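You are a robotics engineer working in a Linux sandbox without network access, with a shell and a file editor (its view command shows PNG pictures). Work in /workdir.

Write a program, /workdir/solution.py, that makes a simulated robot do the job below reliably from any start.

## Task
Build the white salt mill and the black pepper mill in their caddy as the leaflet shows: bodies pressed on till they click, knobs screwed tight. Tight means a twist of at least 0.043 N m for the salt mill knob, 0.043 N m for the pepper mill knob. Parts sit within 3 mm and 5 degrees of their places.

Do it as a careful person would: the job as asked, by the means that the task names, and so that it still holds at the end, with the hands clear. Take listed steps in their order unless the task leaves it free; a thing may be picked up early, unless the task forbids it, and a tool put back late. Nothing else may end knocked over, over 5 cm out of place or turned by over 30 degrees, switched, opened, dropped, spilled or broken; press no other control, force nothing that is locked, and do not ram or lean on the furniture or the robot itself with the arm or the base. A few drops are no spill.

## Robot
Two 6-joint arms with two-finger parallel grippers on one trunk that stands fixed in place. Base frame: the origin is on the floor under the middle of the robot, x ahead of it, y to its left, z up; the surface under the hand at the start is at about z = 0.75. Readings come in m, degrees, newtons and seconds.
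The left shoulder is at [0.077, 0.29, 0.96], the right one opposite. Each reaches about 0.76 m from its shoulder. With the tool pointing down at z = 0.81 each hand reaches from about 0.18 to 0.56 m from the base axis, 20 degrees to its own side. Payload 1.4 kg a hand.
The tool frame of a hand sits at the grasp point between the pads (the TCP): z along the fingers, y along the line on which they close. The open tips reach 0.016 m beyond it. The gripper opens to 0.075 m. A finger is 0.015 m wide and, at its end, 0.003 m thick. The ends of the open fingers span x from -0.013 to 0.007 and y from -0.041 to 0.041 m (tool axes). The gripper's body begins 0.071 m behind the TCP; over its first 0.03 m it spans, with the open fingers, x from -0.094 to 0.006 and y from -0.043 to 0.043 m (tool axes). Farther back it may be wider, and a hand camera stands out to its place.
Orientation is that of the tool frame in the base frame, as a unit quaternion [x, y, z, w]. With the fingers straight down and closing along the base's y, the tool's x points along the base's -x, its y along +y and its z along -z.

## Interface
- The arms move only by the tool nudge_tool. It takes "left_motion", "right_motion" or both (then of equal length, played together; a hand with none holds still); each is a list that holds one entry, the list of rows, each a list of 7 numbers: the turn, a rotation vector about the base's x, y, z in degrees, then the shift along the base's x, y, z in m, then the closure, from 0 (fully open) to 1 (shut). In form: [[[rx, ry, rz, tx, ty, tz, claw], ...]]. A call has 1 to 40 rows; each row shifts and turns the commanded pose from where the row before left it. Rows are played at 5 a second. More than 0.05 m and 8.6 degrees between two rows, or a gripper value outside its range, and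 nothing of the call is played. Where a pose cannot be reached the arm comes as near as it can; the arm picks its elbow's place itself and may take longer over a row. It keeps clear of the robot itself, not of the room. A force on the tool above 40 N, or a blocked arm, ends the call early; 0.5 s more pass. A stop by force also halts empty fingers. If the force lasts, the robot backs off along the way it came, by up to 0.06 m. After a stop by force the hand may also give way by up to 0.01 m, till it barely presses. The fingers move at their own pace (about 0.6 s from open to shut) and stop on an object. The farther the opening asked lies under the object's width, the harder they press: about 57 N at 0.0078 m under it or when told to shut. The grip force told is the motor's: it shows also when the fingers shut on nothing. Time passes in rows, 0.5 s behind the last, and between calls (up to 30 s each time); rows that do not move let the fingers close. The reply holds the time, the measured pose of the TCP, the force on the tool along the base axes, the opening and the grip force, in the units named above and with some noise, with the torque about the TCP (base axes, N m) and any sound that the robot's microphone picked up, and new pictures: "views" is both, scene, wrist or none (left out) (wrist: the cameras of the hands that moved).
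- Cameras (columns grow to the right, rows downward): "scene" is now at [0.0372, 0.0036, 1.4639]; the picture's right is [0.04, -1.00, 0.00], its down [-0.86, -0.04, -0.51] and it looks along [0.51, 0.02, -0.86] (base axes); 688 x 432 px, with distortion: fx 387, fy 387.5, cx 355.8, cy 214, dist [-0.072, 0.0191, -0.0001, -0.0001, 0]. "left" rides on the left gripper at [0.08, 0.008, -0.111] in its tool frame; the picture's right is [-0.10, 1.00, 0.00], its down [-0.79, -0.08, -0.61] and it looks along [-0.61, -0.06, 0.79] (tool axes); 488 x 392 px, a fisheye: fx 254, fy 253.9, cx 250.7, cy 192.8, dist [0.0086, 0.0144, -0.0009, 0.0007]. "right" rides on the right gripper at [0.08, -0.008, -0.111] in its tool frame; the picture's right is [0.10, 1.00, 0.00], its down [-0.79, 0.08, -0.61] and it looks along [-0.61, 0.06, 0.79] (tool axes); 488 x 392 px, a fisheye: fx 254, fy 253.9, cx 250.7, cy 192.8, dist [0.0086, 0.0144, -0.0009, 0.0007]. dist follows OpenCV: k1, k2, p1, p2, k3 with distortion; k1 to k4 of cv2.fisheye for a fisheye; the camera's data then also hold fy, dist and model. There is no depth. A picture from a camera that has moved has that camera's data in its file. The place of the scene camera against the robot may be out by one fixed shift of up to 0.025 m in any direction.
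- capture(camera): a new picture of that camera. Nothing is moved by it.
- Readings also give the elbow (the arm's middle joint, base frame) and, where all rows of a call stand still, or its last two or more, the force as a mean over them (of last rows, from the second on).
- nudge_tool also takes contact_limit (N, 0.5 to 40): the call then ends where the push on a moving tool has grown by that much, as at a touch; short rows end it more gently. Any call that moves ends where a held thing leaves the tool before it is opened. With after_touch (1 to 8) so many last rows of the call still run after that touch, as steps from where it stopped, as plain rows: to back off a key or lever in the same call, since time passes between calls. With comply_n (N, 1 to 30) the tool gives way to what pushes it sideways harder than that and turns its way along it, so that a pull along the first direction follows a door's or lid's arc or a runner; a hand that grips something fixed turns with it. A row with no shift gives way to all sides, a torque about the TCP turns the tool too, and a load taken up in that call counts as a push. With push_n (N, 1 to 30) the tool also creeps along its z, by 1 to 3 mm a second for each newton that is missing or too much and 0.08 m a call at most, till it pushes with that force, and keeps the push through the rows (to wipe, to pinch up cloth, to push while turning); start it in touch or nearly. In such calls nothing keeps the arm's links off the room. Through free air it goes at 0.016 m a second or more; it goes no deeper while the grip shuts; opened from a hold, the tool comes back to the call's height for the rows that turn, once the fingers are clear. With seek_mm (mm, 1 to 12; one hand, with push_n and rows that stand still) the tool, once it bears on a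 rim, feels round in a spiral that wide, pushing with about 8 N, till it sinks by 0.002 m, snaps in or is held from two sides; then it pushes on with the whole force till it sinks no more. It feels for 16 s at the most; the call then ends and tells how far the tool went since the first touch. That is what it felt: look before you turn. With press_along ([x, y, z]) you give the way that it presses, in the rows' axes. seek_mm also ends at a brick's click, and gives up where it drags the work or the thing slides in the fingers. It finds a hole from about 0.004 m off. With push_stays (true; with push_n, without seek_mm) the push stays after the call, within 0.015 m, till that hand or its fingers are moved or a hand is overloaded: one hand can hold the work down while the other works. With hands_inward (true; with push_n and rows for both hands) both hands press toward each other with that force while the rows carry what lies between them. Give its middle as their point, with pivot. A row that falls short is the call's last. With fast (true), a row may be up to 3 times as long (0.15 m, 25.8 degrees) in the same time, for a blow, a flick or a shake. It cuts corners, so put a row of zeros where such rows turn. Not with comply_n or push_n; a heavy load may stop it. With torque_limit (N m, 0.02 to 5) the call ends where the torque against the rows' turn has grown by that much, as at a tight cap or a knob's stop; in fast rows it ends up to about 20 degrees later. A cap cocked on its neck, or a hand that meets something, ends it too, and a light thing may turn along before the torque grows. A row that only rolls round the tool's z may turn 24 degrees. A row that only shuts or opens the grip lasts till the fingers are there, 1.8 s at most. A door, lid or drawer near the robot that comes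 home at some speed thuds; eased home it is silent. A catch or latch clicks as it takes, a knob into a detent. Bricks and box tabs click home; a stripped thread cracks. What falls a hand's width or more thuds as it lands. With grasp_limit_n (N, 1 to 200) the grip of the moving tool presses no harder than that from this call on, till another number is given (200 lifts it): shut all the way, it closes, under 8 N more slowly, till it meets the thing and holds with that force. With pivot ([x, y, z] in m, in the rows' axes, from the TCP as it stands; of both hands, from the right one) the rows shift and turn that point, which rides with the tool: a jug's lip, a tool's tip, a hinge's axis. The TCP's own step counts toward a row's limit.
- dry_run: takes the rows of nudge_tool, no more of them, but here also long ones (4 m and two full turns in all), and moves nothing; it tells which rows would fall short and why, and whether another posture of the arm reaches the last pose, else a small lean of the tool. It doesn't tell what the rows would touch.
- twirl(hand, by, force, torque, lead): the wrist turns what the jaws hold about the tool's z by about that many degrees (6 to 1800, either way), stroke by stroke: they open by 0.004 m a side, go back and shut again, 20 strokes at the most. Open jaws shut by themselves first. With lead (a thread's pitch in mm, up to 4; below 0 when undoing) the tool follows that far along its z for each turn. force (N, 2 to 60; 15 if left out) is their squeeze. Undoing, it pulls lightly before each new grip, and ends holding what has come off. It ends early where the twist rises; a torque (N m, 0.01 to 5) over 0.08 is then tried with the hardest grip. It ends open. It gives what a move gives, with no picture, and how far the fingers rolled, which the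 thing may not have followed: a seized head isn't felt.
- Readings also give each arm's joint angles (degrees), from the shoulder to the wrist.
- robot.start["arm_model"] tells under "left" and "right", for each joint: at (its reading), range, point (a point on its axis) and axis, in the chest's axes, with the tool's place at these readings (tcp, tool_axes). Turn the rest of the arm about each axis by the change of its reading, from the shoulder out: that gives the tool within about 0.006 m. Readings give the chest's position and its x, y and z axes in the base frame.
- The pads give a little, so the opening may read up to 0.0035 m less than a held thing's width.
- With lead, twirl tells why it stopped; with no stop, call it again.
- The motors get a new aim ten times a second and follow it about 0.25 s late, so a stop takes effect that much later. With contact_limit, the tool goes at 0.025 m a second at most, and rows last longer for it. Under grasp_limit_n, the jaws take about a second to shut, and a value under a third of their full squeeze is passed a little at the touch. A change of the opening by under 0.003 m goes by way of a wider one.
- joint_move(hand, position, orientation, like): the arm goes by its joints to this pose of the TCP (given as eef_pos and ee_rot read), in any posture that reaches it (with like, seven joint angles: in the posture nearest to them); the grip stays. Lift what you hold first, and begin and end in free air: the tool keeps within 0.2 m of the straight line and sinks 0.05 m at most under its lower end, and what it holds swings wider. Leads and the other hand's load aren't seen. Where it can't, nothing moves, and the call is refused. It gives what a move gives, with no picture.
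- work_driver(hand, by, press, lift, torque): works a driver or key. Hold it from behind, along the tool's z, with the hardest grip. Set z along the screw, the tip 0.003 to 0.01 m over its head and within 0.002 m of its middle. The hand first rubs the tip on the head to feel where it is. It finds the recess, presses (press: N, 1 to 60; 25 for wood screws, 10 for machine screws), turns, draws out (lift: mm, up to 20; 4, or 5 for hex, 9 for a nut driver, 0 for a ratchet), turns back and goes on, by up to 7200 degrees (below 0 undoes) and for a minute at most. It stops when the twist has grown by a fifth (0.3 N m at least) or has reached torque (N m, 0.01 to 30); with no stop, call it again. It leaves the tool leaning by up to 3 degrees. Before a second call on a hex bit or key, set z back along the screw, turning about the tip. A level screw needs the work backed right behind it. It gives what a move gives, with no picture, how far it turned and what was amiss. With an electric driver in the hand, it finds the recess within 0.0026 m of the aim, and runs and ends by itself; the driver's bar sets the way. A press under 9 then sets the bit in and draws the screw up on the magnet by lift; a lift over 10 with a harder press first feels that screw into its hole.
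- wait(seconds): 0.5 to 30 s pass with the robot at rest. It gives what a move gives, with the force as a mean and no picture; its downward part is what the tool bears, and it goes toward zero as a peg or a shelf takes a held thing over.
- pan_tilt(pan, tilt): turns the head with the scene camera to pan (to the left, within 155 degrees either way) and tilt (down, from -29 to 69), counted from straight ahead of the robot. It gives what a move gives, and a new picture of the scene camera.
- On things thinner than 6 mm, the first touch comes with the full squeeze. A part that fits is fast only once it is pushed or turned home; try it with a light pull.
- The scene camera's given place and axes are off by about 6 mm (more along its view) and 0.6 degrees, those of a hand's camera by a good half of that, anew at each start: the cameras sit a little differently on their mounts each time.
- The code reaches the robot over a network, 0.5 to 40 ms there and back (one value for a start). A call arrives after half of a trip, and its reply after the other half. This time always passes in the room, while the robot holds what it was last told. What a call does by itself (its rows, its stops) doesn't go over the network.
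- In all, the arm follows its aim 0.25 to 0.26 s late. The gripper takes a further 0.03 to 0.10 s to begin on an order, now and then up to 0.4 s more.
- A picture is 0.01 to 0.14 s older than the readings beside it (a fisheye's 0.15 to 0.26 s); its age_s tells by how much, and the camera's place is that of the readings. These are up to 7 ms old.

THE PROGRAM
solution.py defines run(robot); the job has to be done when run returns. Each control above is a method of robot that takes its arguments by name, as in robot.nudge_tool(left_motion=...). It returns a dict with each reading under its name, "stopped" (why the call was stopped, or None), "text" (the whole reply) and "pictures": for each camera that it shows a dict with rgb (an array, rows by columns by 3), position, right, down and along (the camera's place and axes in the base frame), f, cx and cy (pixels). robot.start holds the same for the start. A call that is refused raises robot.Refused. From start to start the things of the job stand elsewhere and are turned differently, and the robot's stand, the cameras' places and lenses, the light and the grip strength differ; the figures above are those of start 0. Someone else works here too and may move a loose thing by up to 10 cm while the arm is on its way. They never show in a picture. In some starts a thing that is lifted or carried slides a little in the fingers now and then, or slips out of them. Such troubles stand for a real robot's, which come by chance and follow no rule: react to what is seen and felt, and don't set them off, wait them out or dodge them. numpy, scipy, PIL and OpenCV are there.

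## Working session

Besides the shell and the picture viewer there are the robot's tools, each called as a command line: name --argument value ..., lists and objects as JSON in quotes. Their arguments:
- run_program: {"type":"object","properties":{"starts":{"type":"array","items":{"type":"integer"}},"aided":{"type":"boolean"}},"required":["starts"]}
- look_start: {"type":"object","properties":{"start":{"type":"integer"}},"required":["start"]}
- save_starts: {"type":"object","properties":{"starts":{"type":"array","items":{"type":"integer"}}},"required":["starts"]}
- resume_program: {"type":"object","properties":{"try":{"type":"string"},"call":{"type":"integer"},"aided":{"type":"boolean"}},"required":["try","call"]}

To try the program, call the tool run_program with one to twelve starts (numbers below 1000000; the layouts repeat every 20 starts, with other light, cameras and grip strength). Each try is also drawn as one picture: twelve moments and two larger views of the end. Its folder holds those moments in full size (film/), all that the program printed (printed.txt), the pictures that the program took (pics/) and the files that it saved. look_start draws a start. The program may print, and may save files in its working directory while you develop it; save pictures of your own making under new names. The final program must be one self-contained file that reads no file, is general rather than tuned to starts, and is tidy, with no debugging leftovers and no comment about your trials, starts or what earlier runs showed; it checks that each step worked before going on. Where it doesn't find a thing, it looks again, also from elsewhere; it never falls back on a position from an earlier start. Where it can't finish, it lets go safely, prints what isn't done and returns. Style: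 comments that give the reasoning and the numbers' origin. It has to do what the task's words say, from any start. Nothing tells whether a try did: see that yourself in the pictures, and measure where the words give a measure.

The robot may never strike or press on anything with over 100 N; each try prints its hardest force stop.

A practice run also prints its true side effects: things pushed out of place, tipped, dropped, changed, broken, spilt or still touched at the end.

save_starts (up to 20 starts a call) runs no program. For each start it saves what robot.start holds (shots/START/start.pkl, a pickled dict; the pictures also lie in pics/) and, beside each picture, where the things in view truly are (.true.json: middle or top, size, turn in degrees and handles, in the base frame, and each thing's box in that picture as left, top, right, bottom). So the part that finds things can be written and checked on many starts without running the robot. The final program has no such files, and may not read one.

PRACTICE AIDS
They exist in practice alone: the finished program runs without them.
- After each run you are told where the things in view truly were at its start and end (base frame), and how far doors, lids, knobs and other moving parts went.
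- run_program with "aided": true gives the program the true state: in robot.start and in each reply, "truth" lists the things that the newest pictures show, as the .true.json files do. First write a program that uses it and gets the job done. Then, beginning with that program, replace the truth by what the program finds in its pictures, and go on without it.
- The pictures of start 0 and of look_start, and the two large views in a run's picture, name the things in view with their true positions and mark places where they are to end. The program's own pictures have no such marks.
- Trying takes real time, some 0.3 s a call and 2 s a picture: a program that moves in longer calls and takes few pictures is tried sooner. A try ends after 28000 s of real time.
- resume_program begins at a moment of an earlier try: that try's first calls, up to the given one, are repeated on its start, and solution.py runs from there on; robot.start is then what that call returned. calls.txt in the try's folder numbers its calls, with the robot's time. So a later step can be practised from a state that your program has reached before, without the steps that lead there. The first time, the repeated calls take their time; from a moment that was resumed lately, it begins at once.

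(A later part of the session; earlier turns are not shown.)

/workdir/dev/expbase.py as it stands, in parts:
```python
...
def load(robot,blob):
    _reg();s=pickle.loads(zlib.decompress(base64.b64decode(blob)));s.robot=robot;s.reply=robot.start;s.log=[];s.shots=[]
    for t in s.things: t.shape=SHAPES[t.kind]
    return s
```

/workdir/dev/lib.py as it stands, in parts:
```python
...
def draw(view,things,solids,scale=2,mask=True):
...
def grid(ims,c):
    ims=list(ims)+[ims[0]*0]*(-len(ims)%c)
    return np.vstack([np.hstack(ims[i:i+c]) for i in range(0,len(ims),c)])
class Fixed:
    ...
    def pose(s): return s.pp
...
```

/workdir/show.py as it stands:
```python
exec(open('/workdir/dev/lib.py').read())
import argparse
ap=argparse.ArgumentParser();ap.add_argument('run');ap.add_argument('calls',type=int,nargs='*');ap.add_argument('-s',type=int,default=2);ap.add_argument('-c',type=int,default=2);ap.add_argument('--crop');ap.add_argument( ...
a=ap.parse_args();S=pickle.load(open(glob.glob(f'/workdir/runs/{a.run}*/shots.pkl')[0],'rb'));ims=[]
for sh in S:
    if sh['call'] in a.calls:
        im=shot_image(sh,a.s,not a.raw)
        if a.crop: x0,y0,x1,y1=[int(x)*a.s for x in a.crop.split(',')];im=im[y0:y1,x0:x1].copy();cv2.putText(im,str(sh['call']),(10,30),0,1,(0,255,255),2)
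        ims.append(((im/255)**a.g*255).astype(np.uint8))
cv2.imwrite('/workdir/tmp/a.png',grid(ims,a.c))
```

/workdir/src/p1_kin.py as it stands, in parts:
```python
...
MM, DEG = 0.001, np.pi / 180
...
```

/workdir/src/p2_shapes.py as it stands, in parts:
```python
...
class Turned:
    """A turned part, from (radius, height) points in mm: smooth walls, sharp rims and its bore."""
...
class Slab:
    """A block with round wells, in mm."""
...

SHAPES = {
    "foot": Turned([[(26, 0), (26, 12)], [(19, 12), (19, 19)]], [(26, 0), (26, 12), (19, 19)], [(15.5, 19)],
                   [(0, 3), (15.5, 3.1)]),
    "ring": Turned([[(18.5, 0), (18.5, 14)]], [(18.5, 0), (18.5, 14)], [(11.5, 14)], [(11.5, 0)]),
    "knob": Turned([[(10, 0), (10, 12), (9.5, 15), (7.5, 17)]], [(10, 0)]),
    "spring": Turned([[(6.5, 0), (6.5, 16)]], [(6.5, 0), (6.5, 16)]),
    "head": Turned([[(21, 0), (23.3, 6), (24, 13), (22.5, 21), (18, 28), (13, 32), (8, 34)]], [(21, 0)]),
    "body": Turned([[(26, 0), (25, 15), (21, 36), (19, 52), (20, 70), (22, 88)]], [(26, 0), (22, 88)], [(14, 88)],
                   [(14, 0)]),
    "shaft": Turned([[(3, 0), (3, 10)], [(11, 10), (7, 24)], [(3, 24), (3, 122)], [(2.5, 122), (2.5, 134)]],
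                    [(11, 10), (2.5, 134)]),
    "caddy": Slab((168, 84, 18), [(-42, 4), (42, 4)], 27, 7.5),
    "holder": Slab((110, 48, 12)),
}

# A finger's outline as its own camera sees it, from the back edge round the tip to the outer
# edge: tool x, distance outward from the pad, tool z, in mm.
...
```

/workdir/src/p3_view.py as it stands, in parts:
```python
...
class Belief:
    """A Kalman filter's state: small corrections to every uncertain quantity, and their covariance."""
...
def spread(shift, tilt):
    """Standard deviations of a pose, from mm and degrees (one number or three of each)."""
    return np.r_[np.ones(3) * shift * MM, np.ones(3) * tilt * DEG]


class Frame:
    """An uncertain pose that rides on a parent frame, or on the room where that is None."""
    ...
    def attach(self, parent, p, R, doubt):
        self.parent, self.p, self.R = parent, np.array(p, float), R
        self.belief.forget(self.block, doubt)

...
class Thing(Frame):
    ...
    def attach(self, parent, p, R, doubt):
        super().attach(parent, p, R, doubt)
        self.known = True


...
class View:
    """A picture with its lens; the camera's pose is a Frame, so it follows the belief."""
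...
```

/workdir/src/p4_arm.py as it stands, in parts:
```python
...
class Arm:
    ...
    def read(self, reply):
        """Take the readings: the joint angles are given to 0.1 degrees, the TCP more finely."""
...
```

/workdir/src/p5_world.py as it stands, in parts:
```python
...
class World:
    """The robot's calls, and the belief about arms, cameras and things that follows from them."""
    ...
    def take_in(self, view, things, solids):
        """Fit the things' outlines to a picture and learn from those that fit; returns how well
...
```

View /workdir/tmp/a.png

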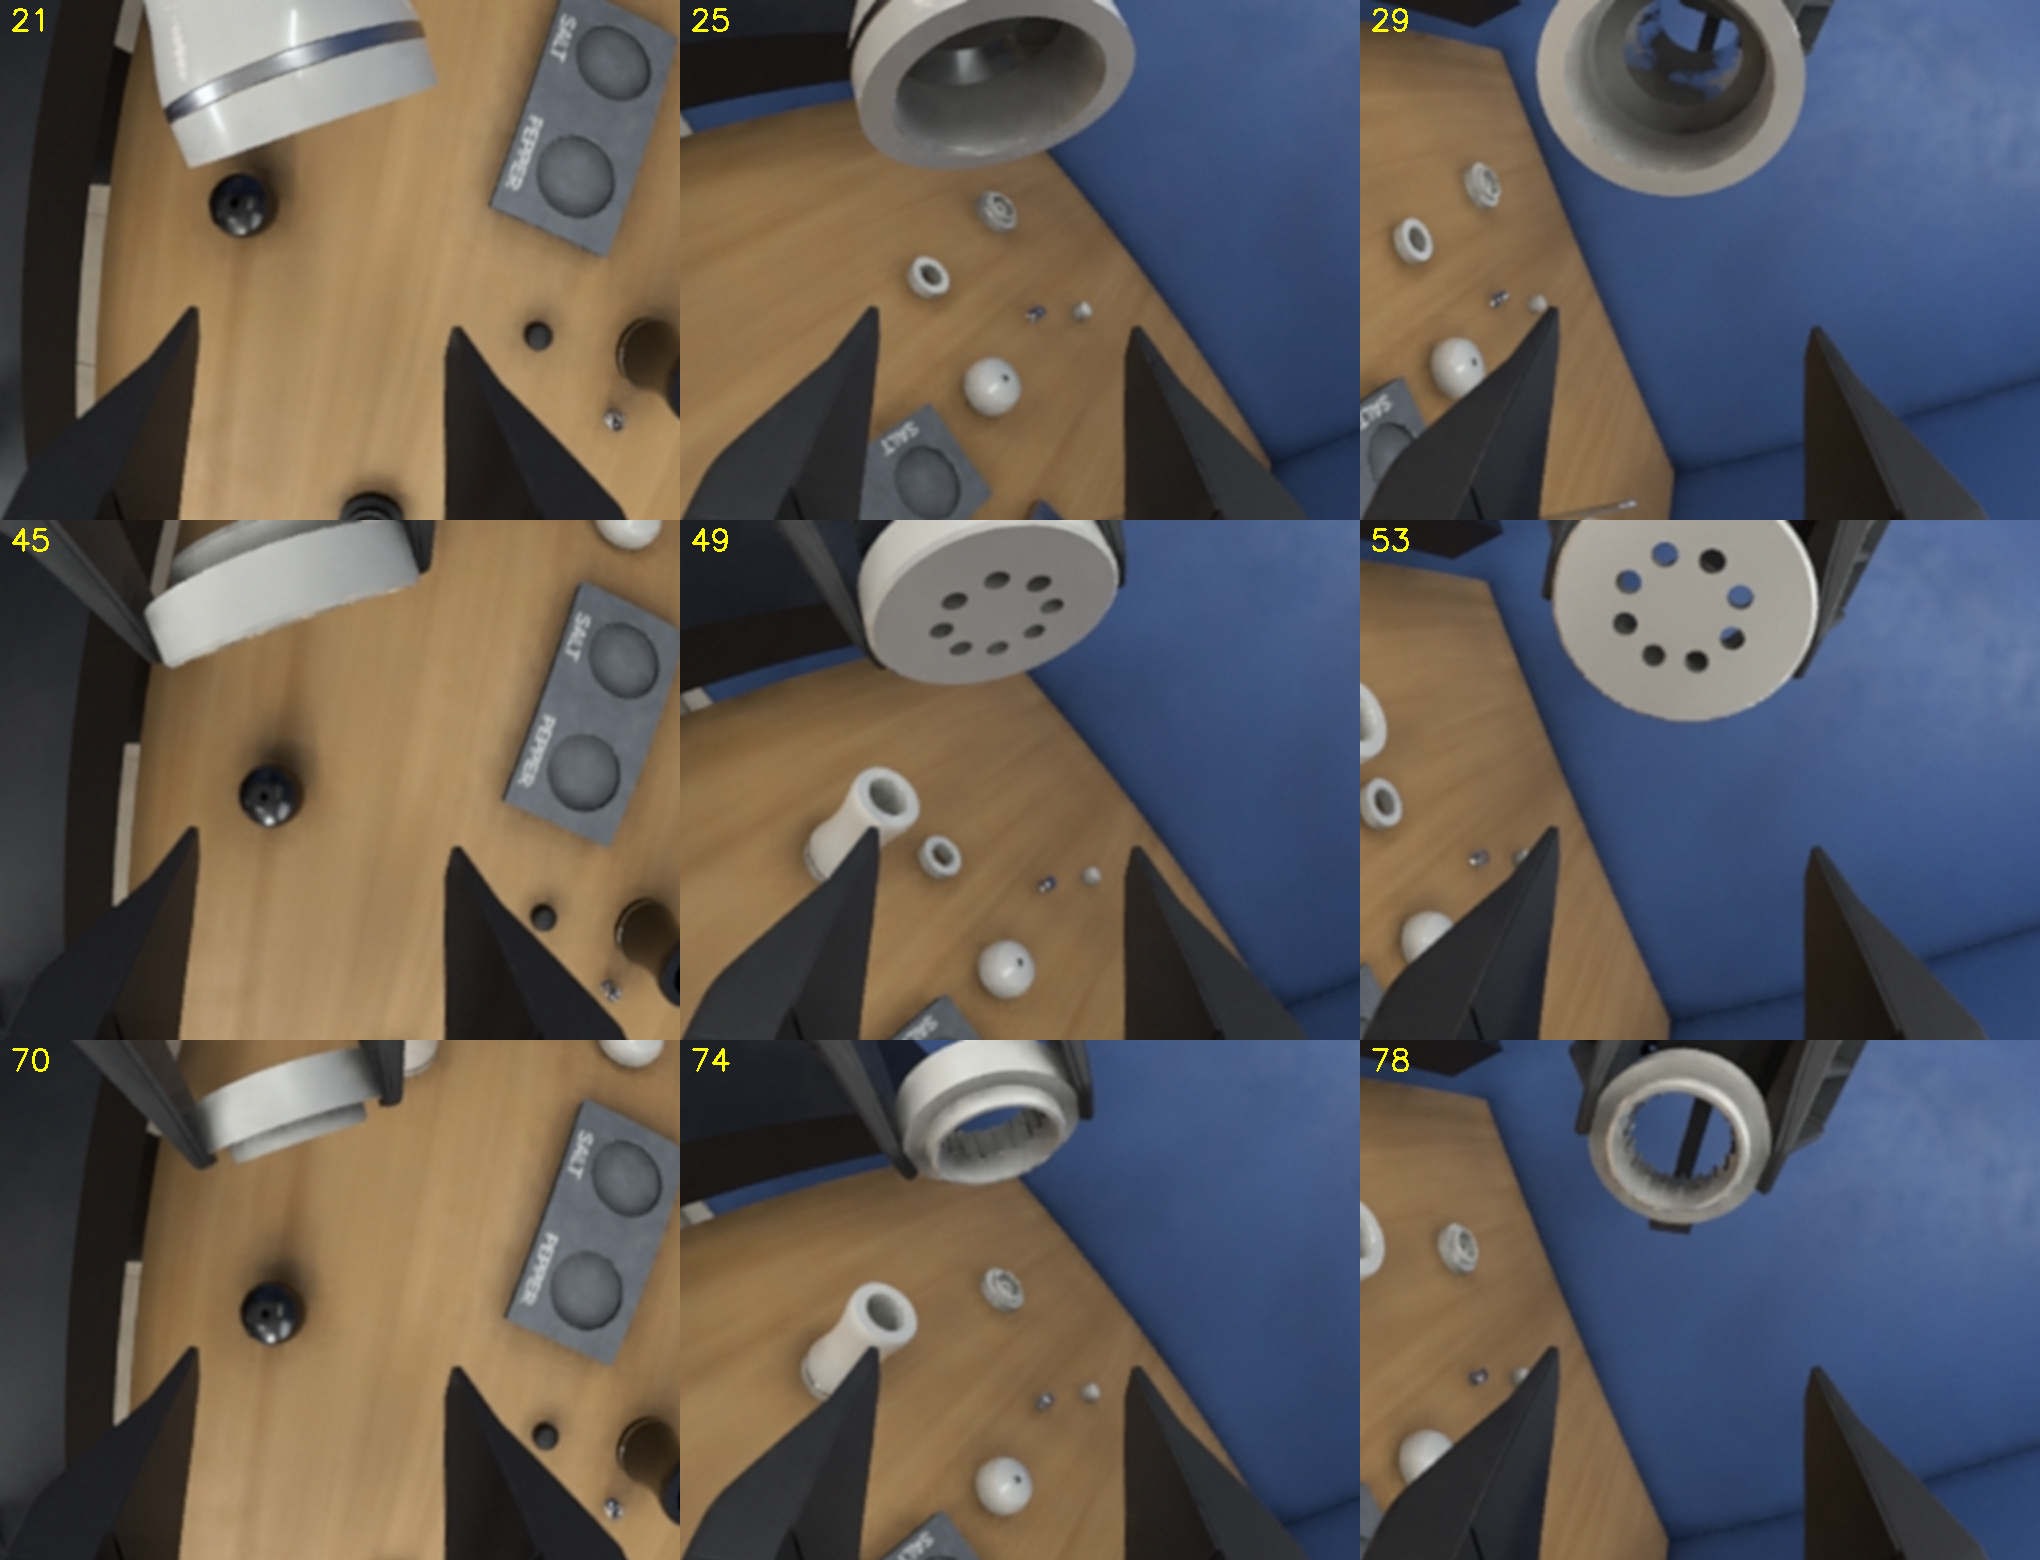

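```bash
cd /workdir && export OMP_NUM_THREADS=1 && python3 show.py 008 96 100 104 122 126 130 147 151 155 -s 4 -c 3 --raw --crop 170,0,330,110 -g .8
```

```text
(no output)
```

View /workdir/tmp/a.png

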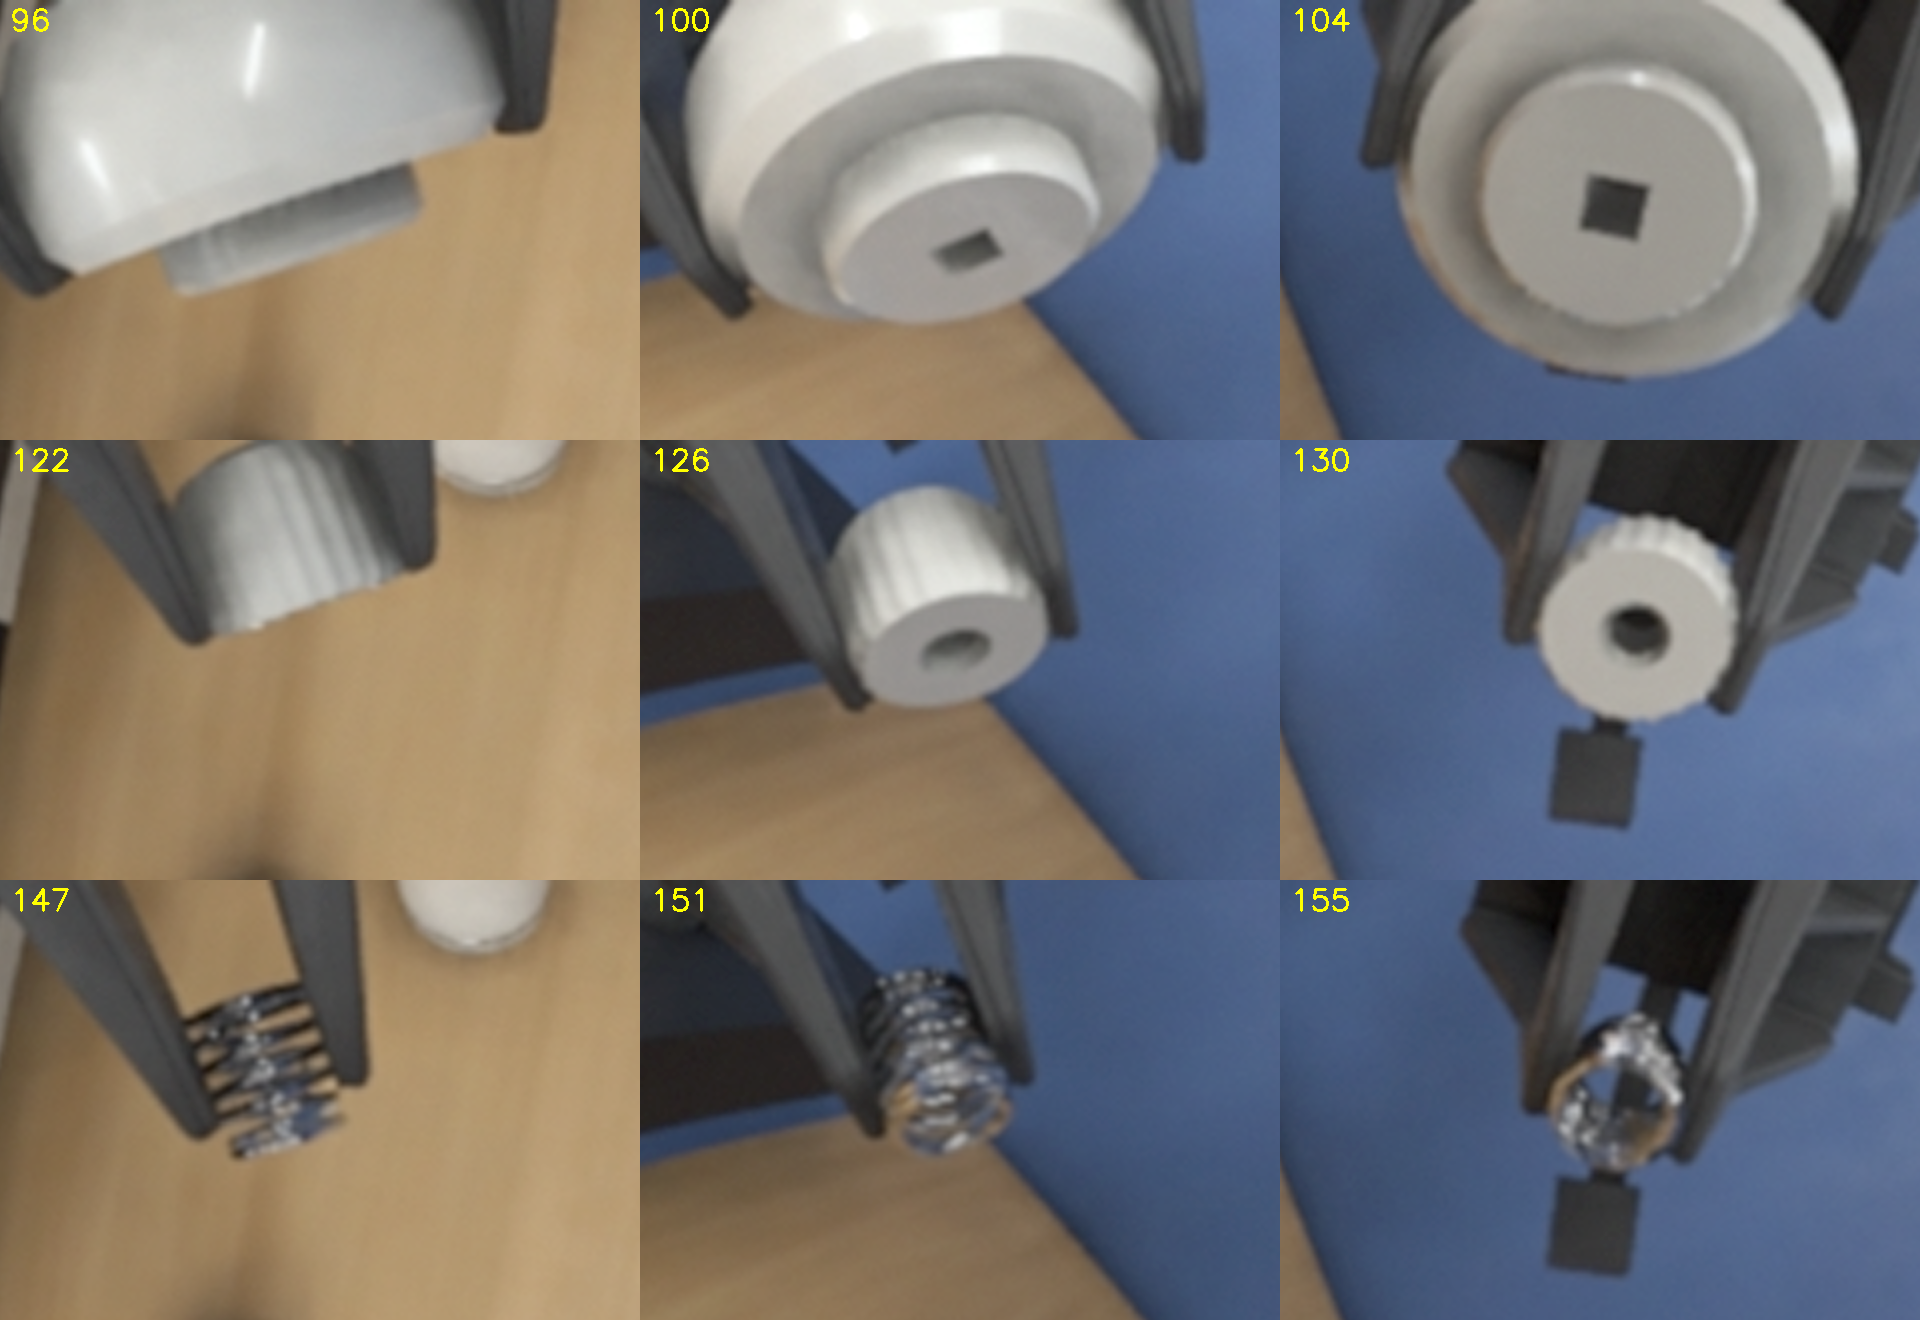

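```bash
cd /workdir && export OMP_NUM_THREADS=1 && python3 - <<'E'
import re
s=open('src/p2_shapes.py').read()
a=s.index('SHAPES = {');b=s.index('# A finger')
s=s[:a]+'''SHAPES = {
    "foot": Turned([[(26, 0), (26, 11)], [(19, 11), (19, 19)]], [(26, 0), (26, 11), (19, 19)], [(15, 19)],
                   [(0, 3), (15, 3.1)]),
    "ring": Turned([[(14.3, 0), (14.3, 4)], [(18.5, 4), (18.5, 14)]], [(14.3, 0), (18.5, 4), (18.5, 14)], [(11, 14)], [(11, 0)]),
    "knob": Turned([[(9.8, 0), (9.8, 12), (8.5, 15), (4, 17)]], [(9.8, 0)]),
    "spring": Turned([[(6.5, 0), (6.5, 16)]], [(6.5, 0), (6.5, 16)]),
    "head": Turned([[(13.2, 0), (13.2, 6)], [(22, 6), (24, 9)], [(24, 9), (23.7, 15), (21.5, 23), (17, 29), (12, 32.5), (7, 34)]], [(13.2, 0), (22, 6)]),
    "body": Turned([[(26, 0), (26, 10), (25, 18), (21, 36), (19, 52), (20, 70), (22, 88)]], [(26, 0), (22, 88)], [(14, 88)],
                   [(14, 0)]),
    "shaft": Turned([[(3, 0), (3, 10)], [(11, 10), (7, 24)], [(3, 24), (3, 122)], [(2.5, 122), (2.5, 134)]],
                    [(11, 10), (2.5, 134)]),
    "caddy": Slab((168, 84, 18), [(-42, 4), (42, 4)], 27, 7.5),
    "holder": Slab((110, 48, 12)),
}

'''+s[b:]
open('src/p2_shapes.py','w').write(s)
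E
cat > tmp/pf.py <<'E'
# free-pose fit of the held part in the photo session
exec(open('dev/lib.py').read())
S=pickle.load(open('runs/008_start0/shots.pkl','rb'));ims=[];rng=np.random.default_rng(0)
for sh in S:
    if sh['call'] in map(int,sys.argv[1:]):
        (n,(p,R)),=sh['things'].items();B=Belief();cam=Frame(B,None,*sh['cam']);t=Thing(B,n.split()[1]);t.attach(None,p,R,spread(3,2))
        v=View(sh['pic'],cam);W=World.__new__(World);W.belief=B;W.rng=rng
        sup=W.take_in(v,[t],lambda:[(t.shape,*t.pose())]);print(sh['call'],sup.values(),B.x[t.block][:3]*1000,B.x[t.block][3:]/DEG)
        ims.append(draw(v,[t],[(t.shape,*t.pose())],5,False)[:110*5,170*5:330*5])
cv2.imwrite('tmp/a.png',grid(ims,3))
E
python3 tmp/pf.py 21 45 53 70 74 78 96 100 122
```

```text
21 dict_values([np.float64(0.8839838604633444)]) [ 0.96 -2.79  4.14] [1.42 0.6  0.31]
45 dict_values([np.float64(0.636202758630126)]) [-2.52  4.84  3.34] [ 1.1   0.58 -0.14]
53 dict_values([np.float64(0.9570832607703661)]) [0.89 6.33 1.65] [ 1.43  0.44 -0.03]
70 dict_values([np.float64(0.7471739868631481)]) [-0.68  1.4   4.16] [ 0.53  0.36 -0.44]
74 dict_values([np.float64(0.5989825493420488)]) [-0.11  0.36  3.2 ] [0.51 0.94 0.29]
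78 dict_values([np.float64(0.666482953104463)]) [0.99 1.02 1.76] [-1.29 -0.08 -2.1 ]
96 dict_values([np.float64(0.6615851567180675)]) [-0.09  1.71 -1.52] [0.51 0.06 0.48]
100 dict_values([np.float64(0.6720306308809666)]) [0.92 2.99 0.49] [0.52 0.72 0.77]
122 dict_values([np.float64(0.6026607984570371)]) [-6.45  3.55  0.91] [1.03 0.4  0.31]
```

View /workdir/tmp/a.png

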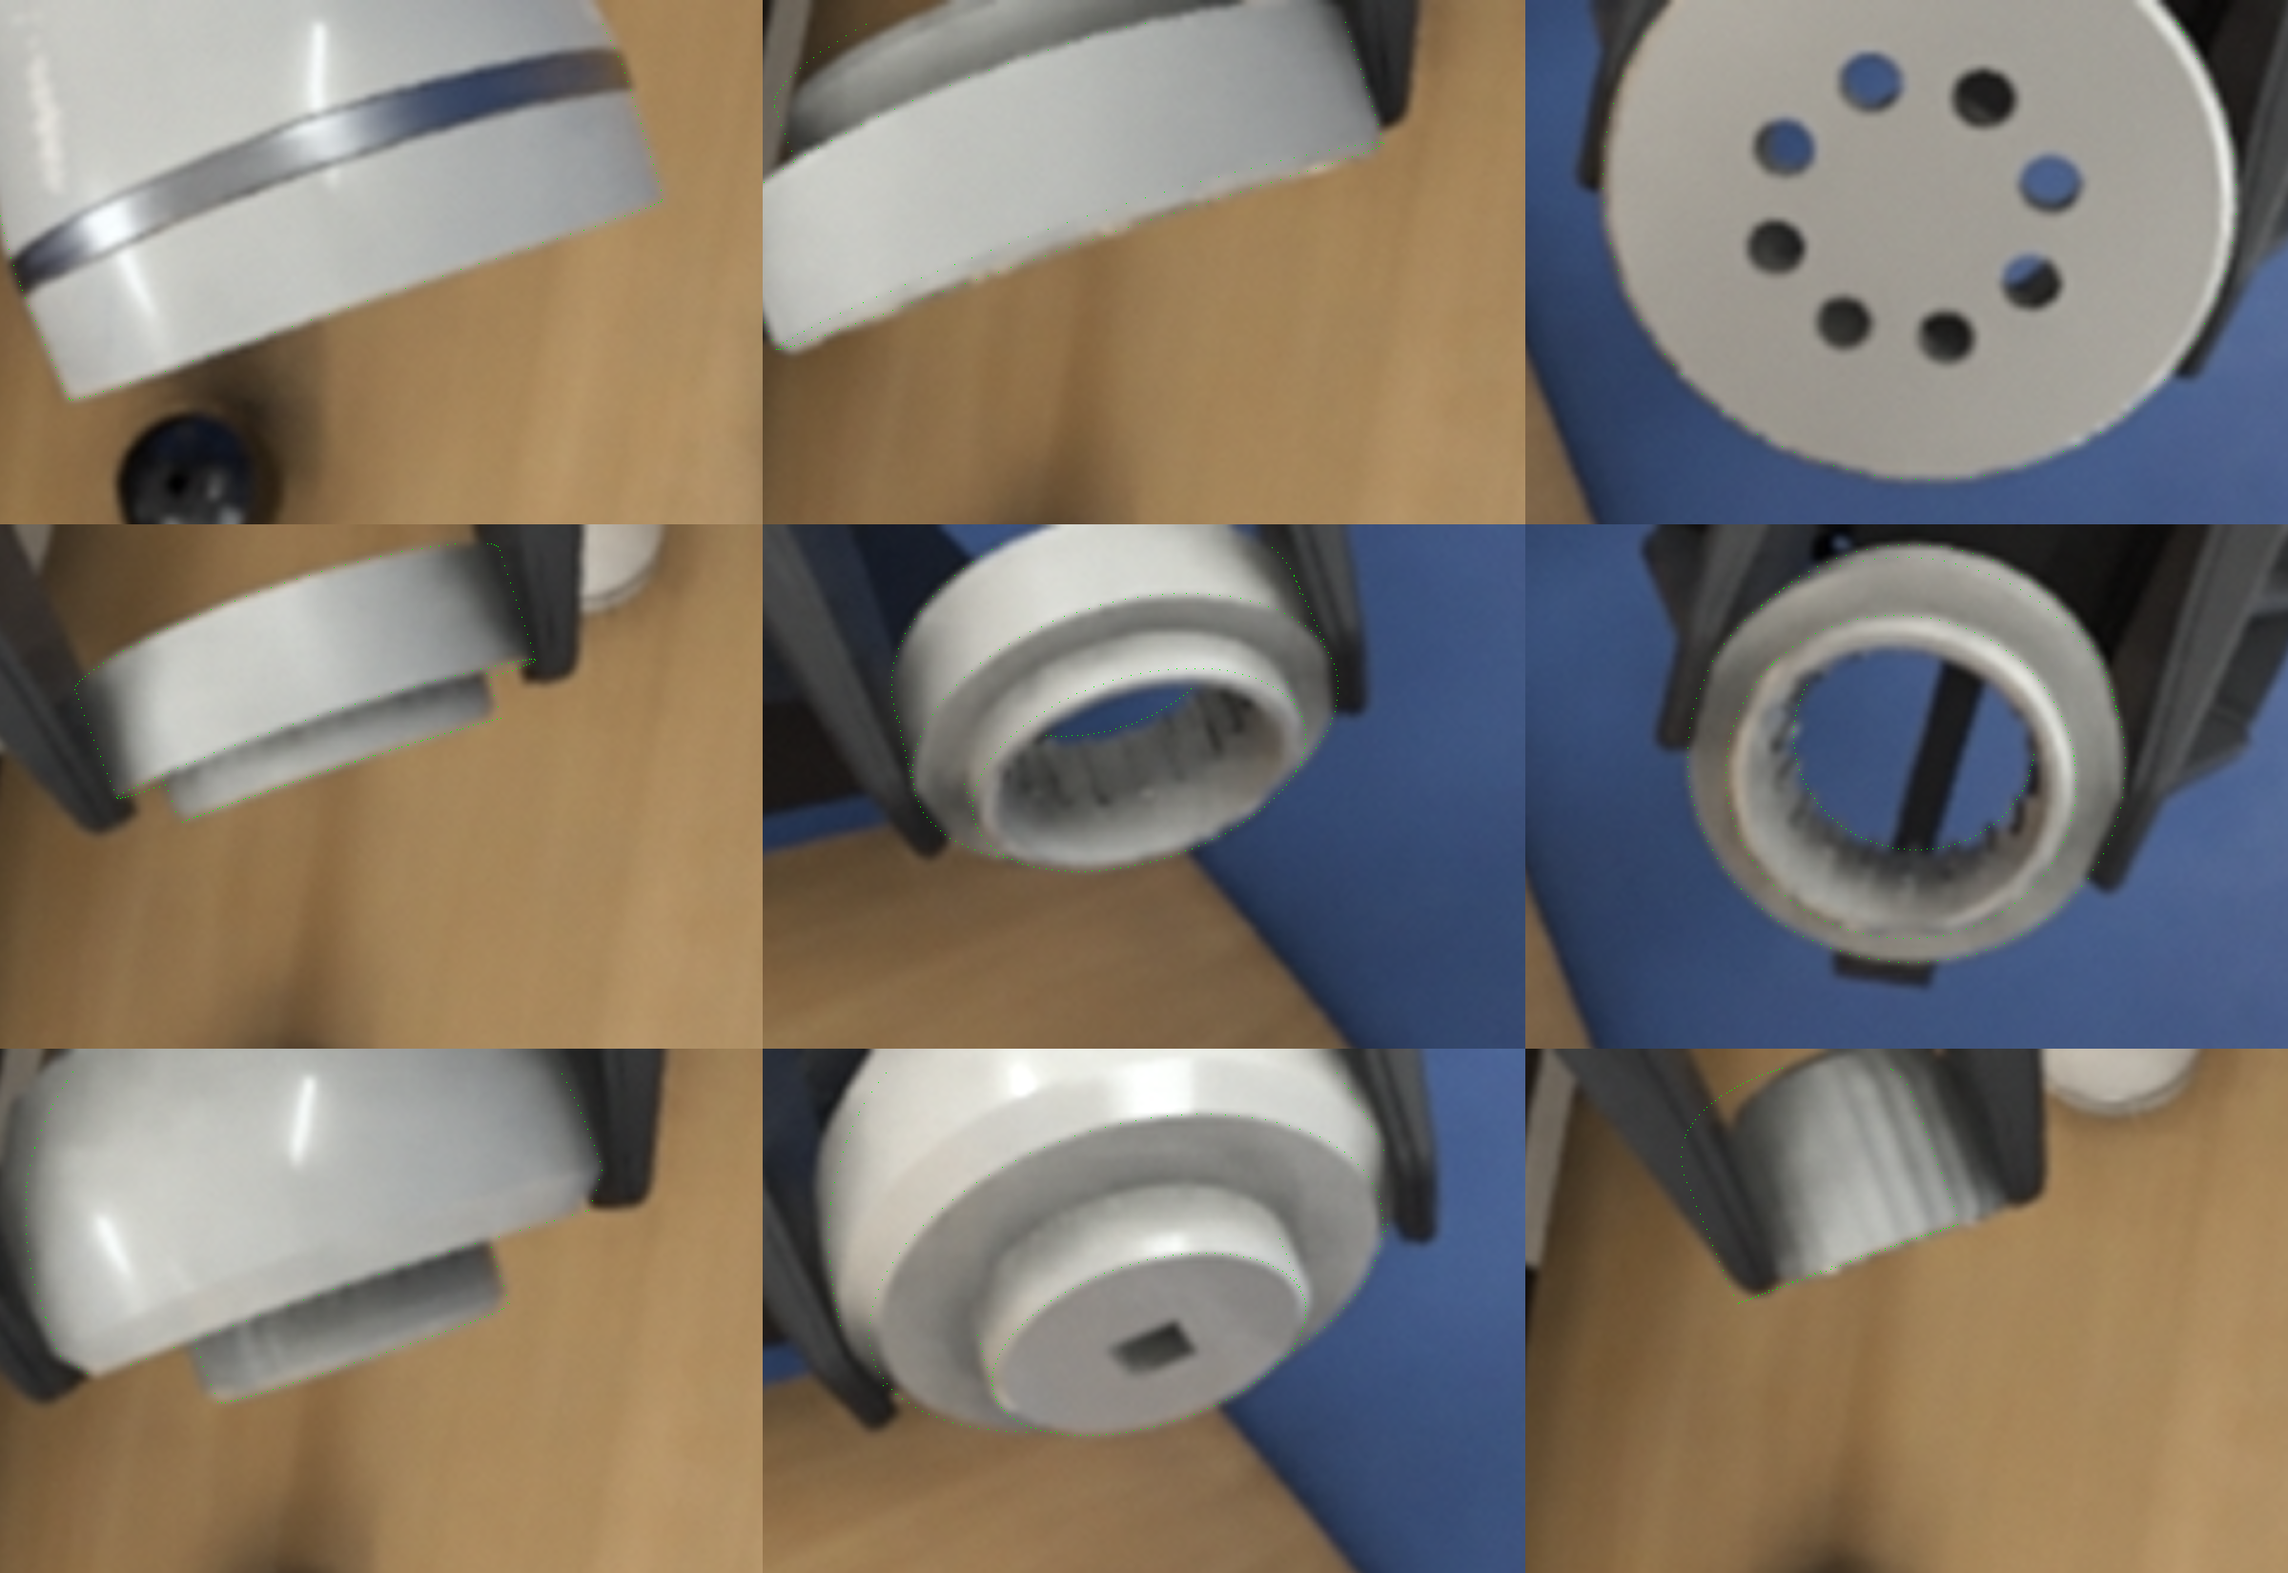

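```bash
cd /workdir; ls; ls runs src dev; wc -l src/* dev/*; cat build.sh
```

```text
build.sh
cam.py
dev
kin.py
mont.py
pics
runs
shots
show.py
solution.py
src
start0
tmp
dev:
base0.py
exp1.py
exp2.py
exp3.py
expbase.py
lib.py
mock.py
vis0.py

runs:
002_start3
003_start12
003_start3
003_start4
004_start4
005_start4
006_start4
007_start4
008_start0

src:
p1_kin.py
p2_shapes.py
p3_view.py
p4_arm.py
p5_world.py
  117 src/p1_kin.py
  140 src/p2_shapes.py
  303 src/p3_view.py
  126 src/p4_arm.py
   72 src/p5_world.py
   62 dev/base0.py
   37 dev/exp1.py
   27 dev/exp2.py
   26 dev/exp3.py
   98 dev/expbase.py
   25 dev/lib.py
   37 dev/mock.py
  133 dev/vis0.py
 1203 total
#!/bin/bash
# usage: build.sh extra files...
cat src/p[0-9]*.py "$@" > solution.py
```

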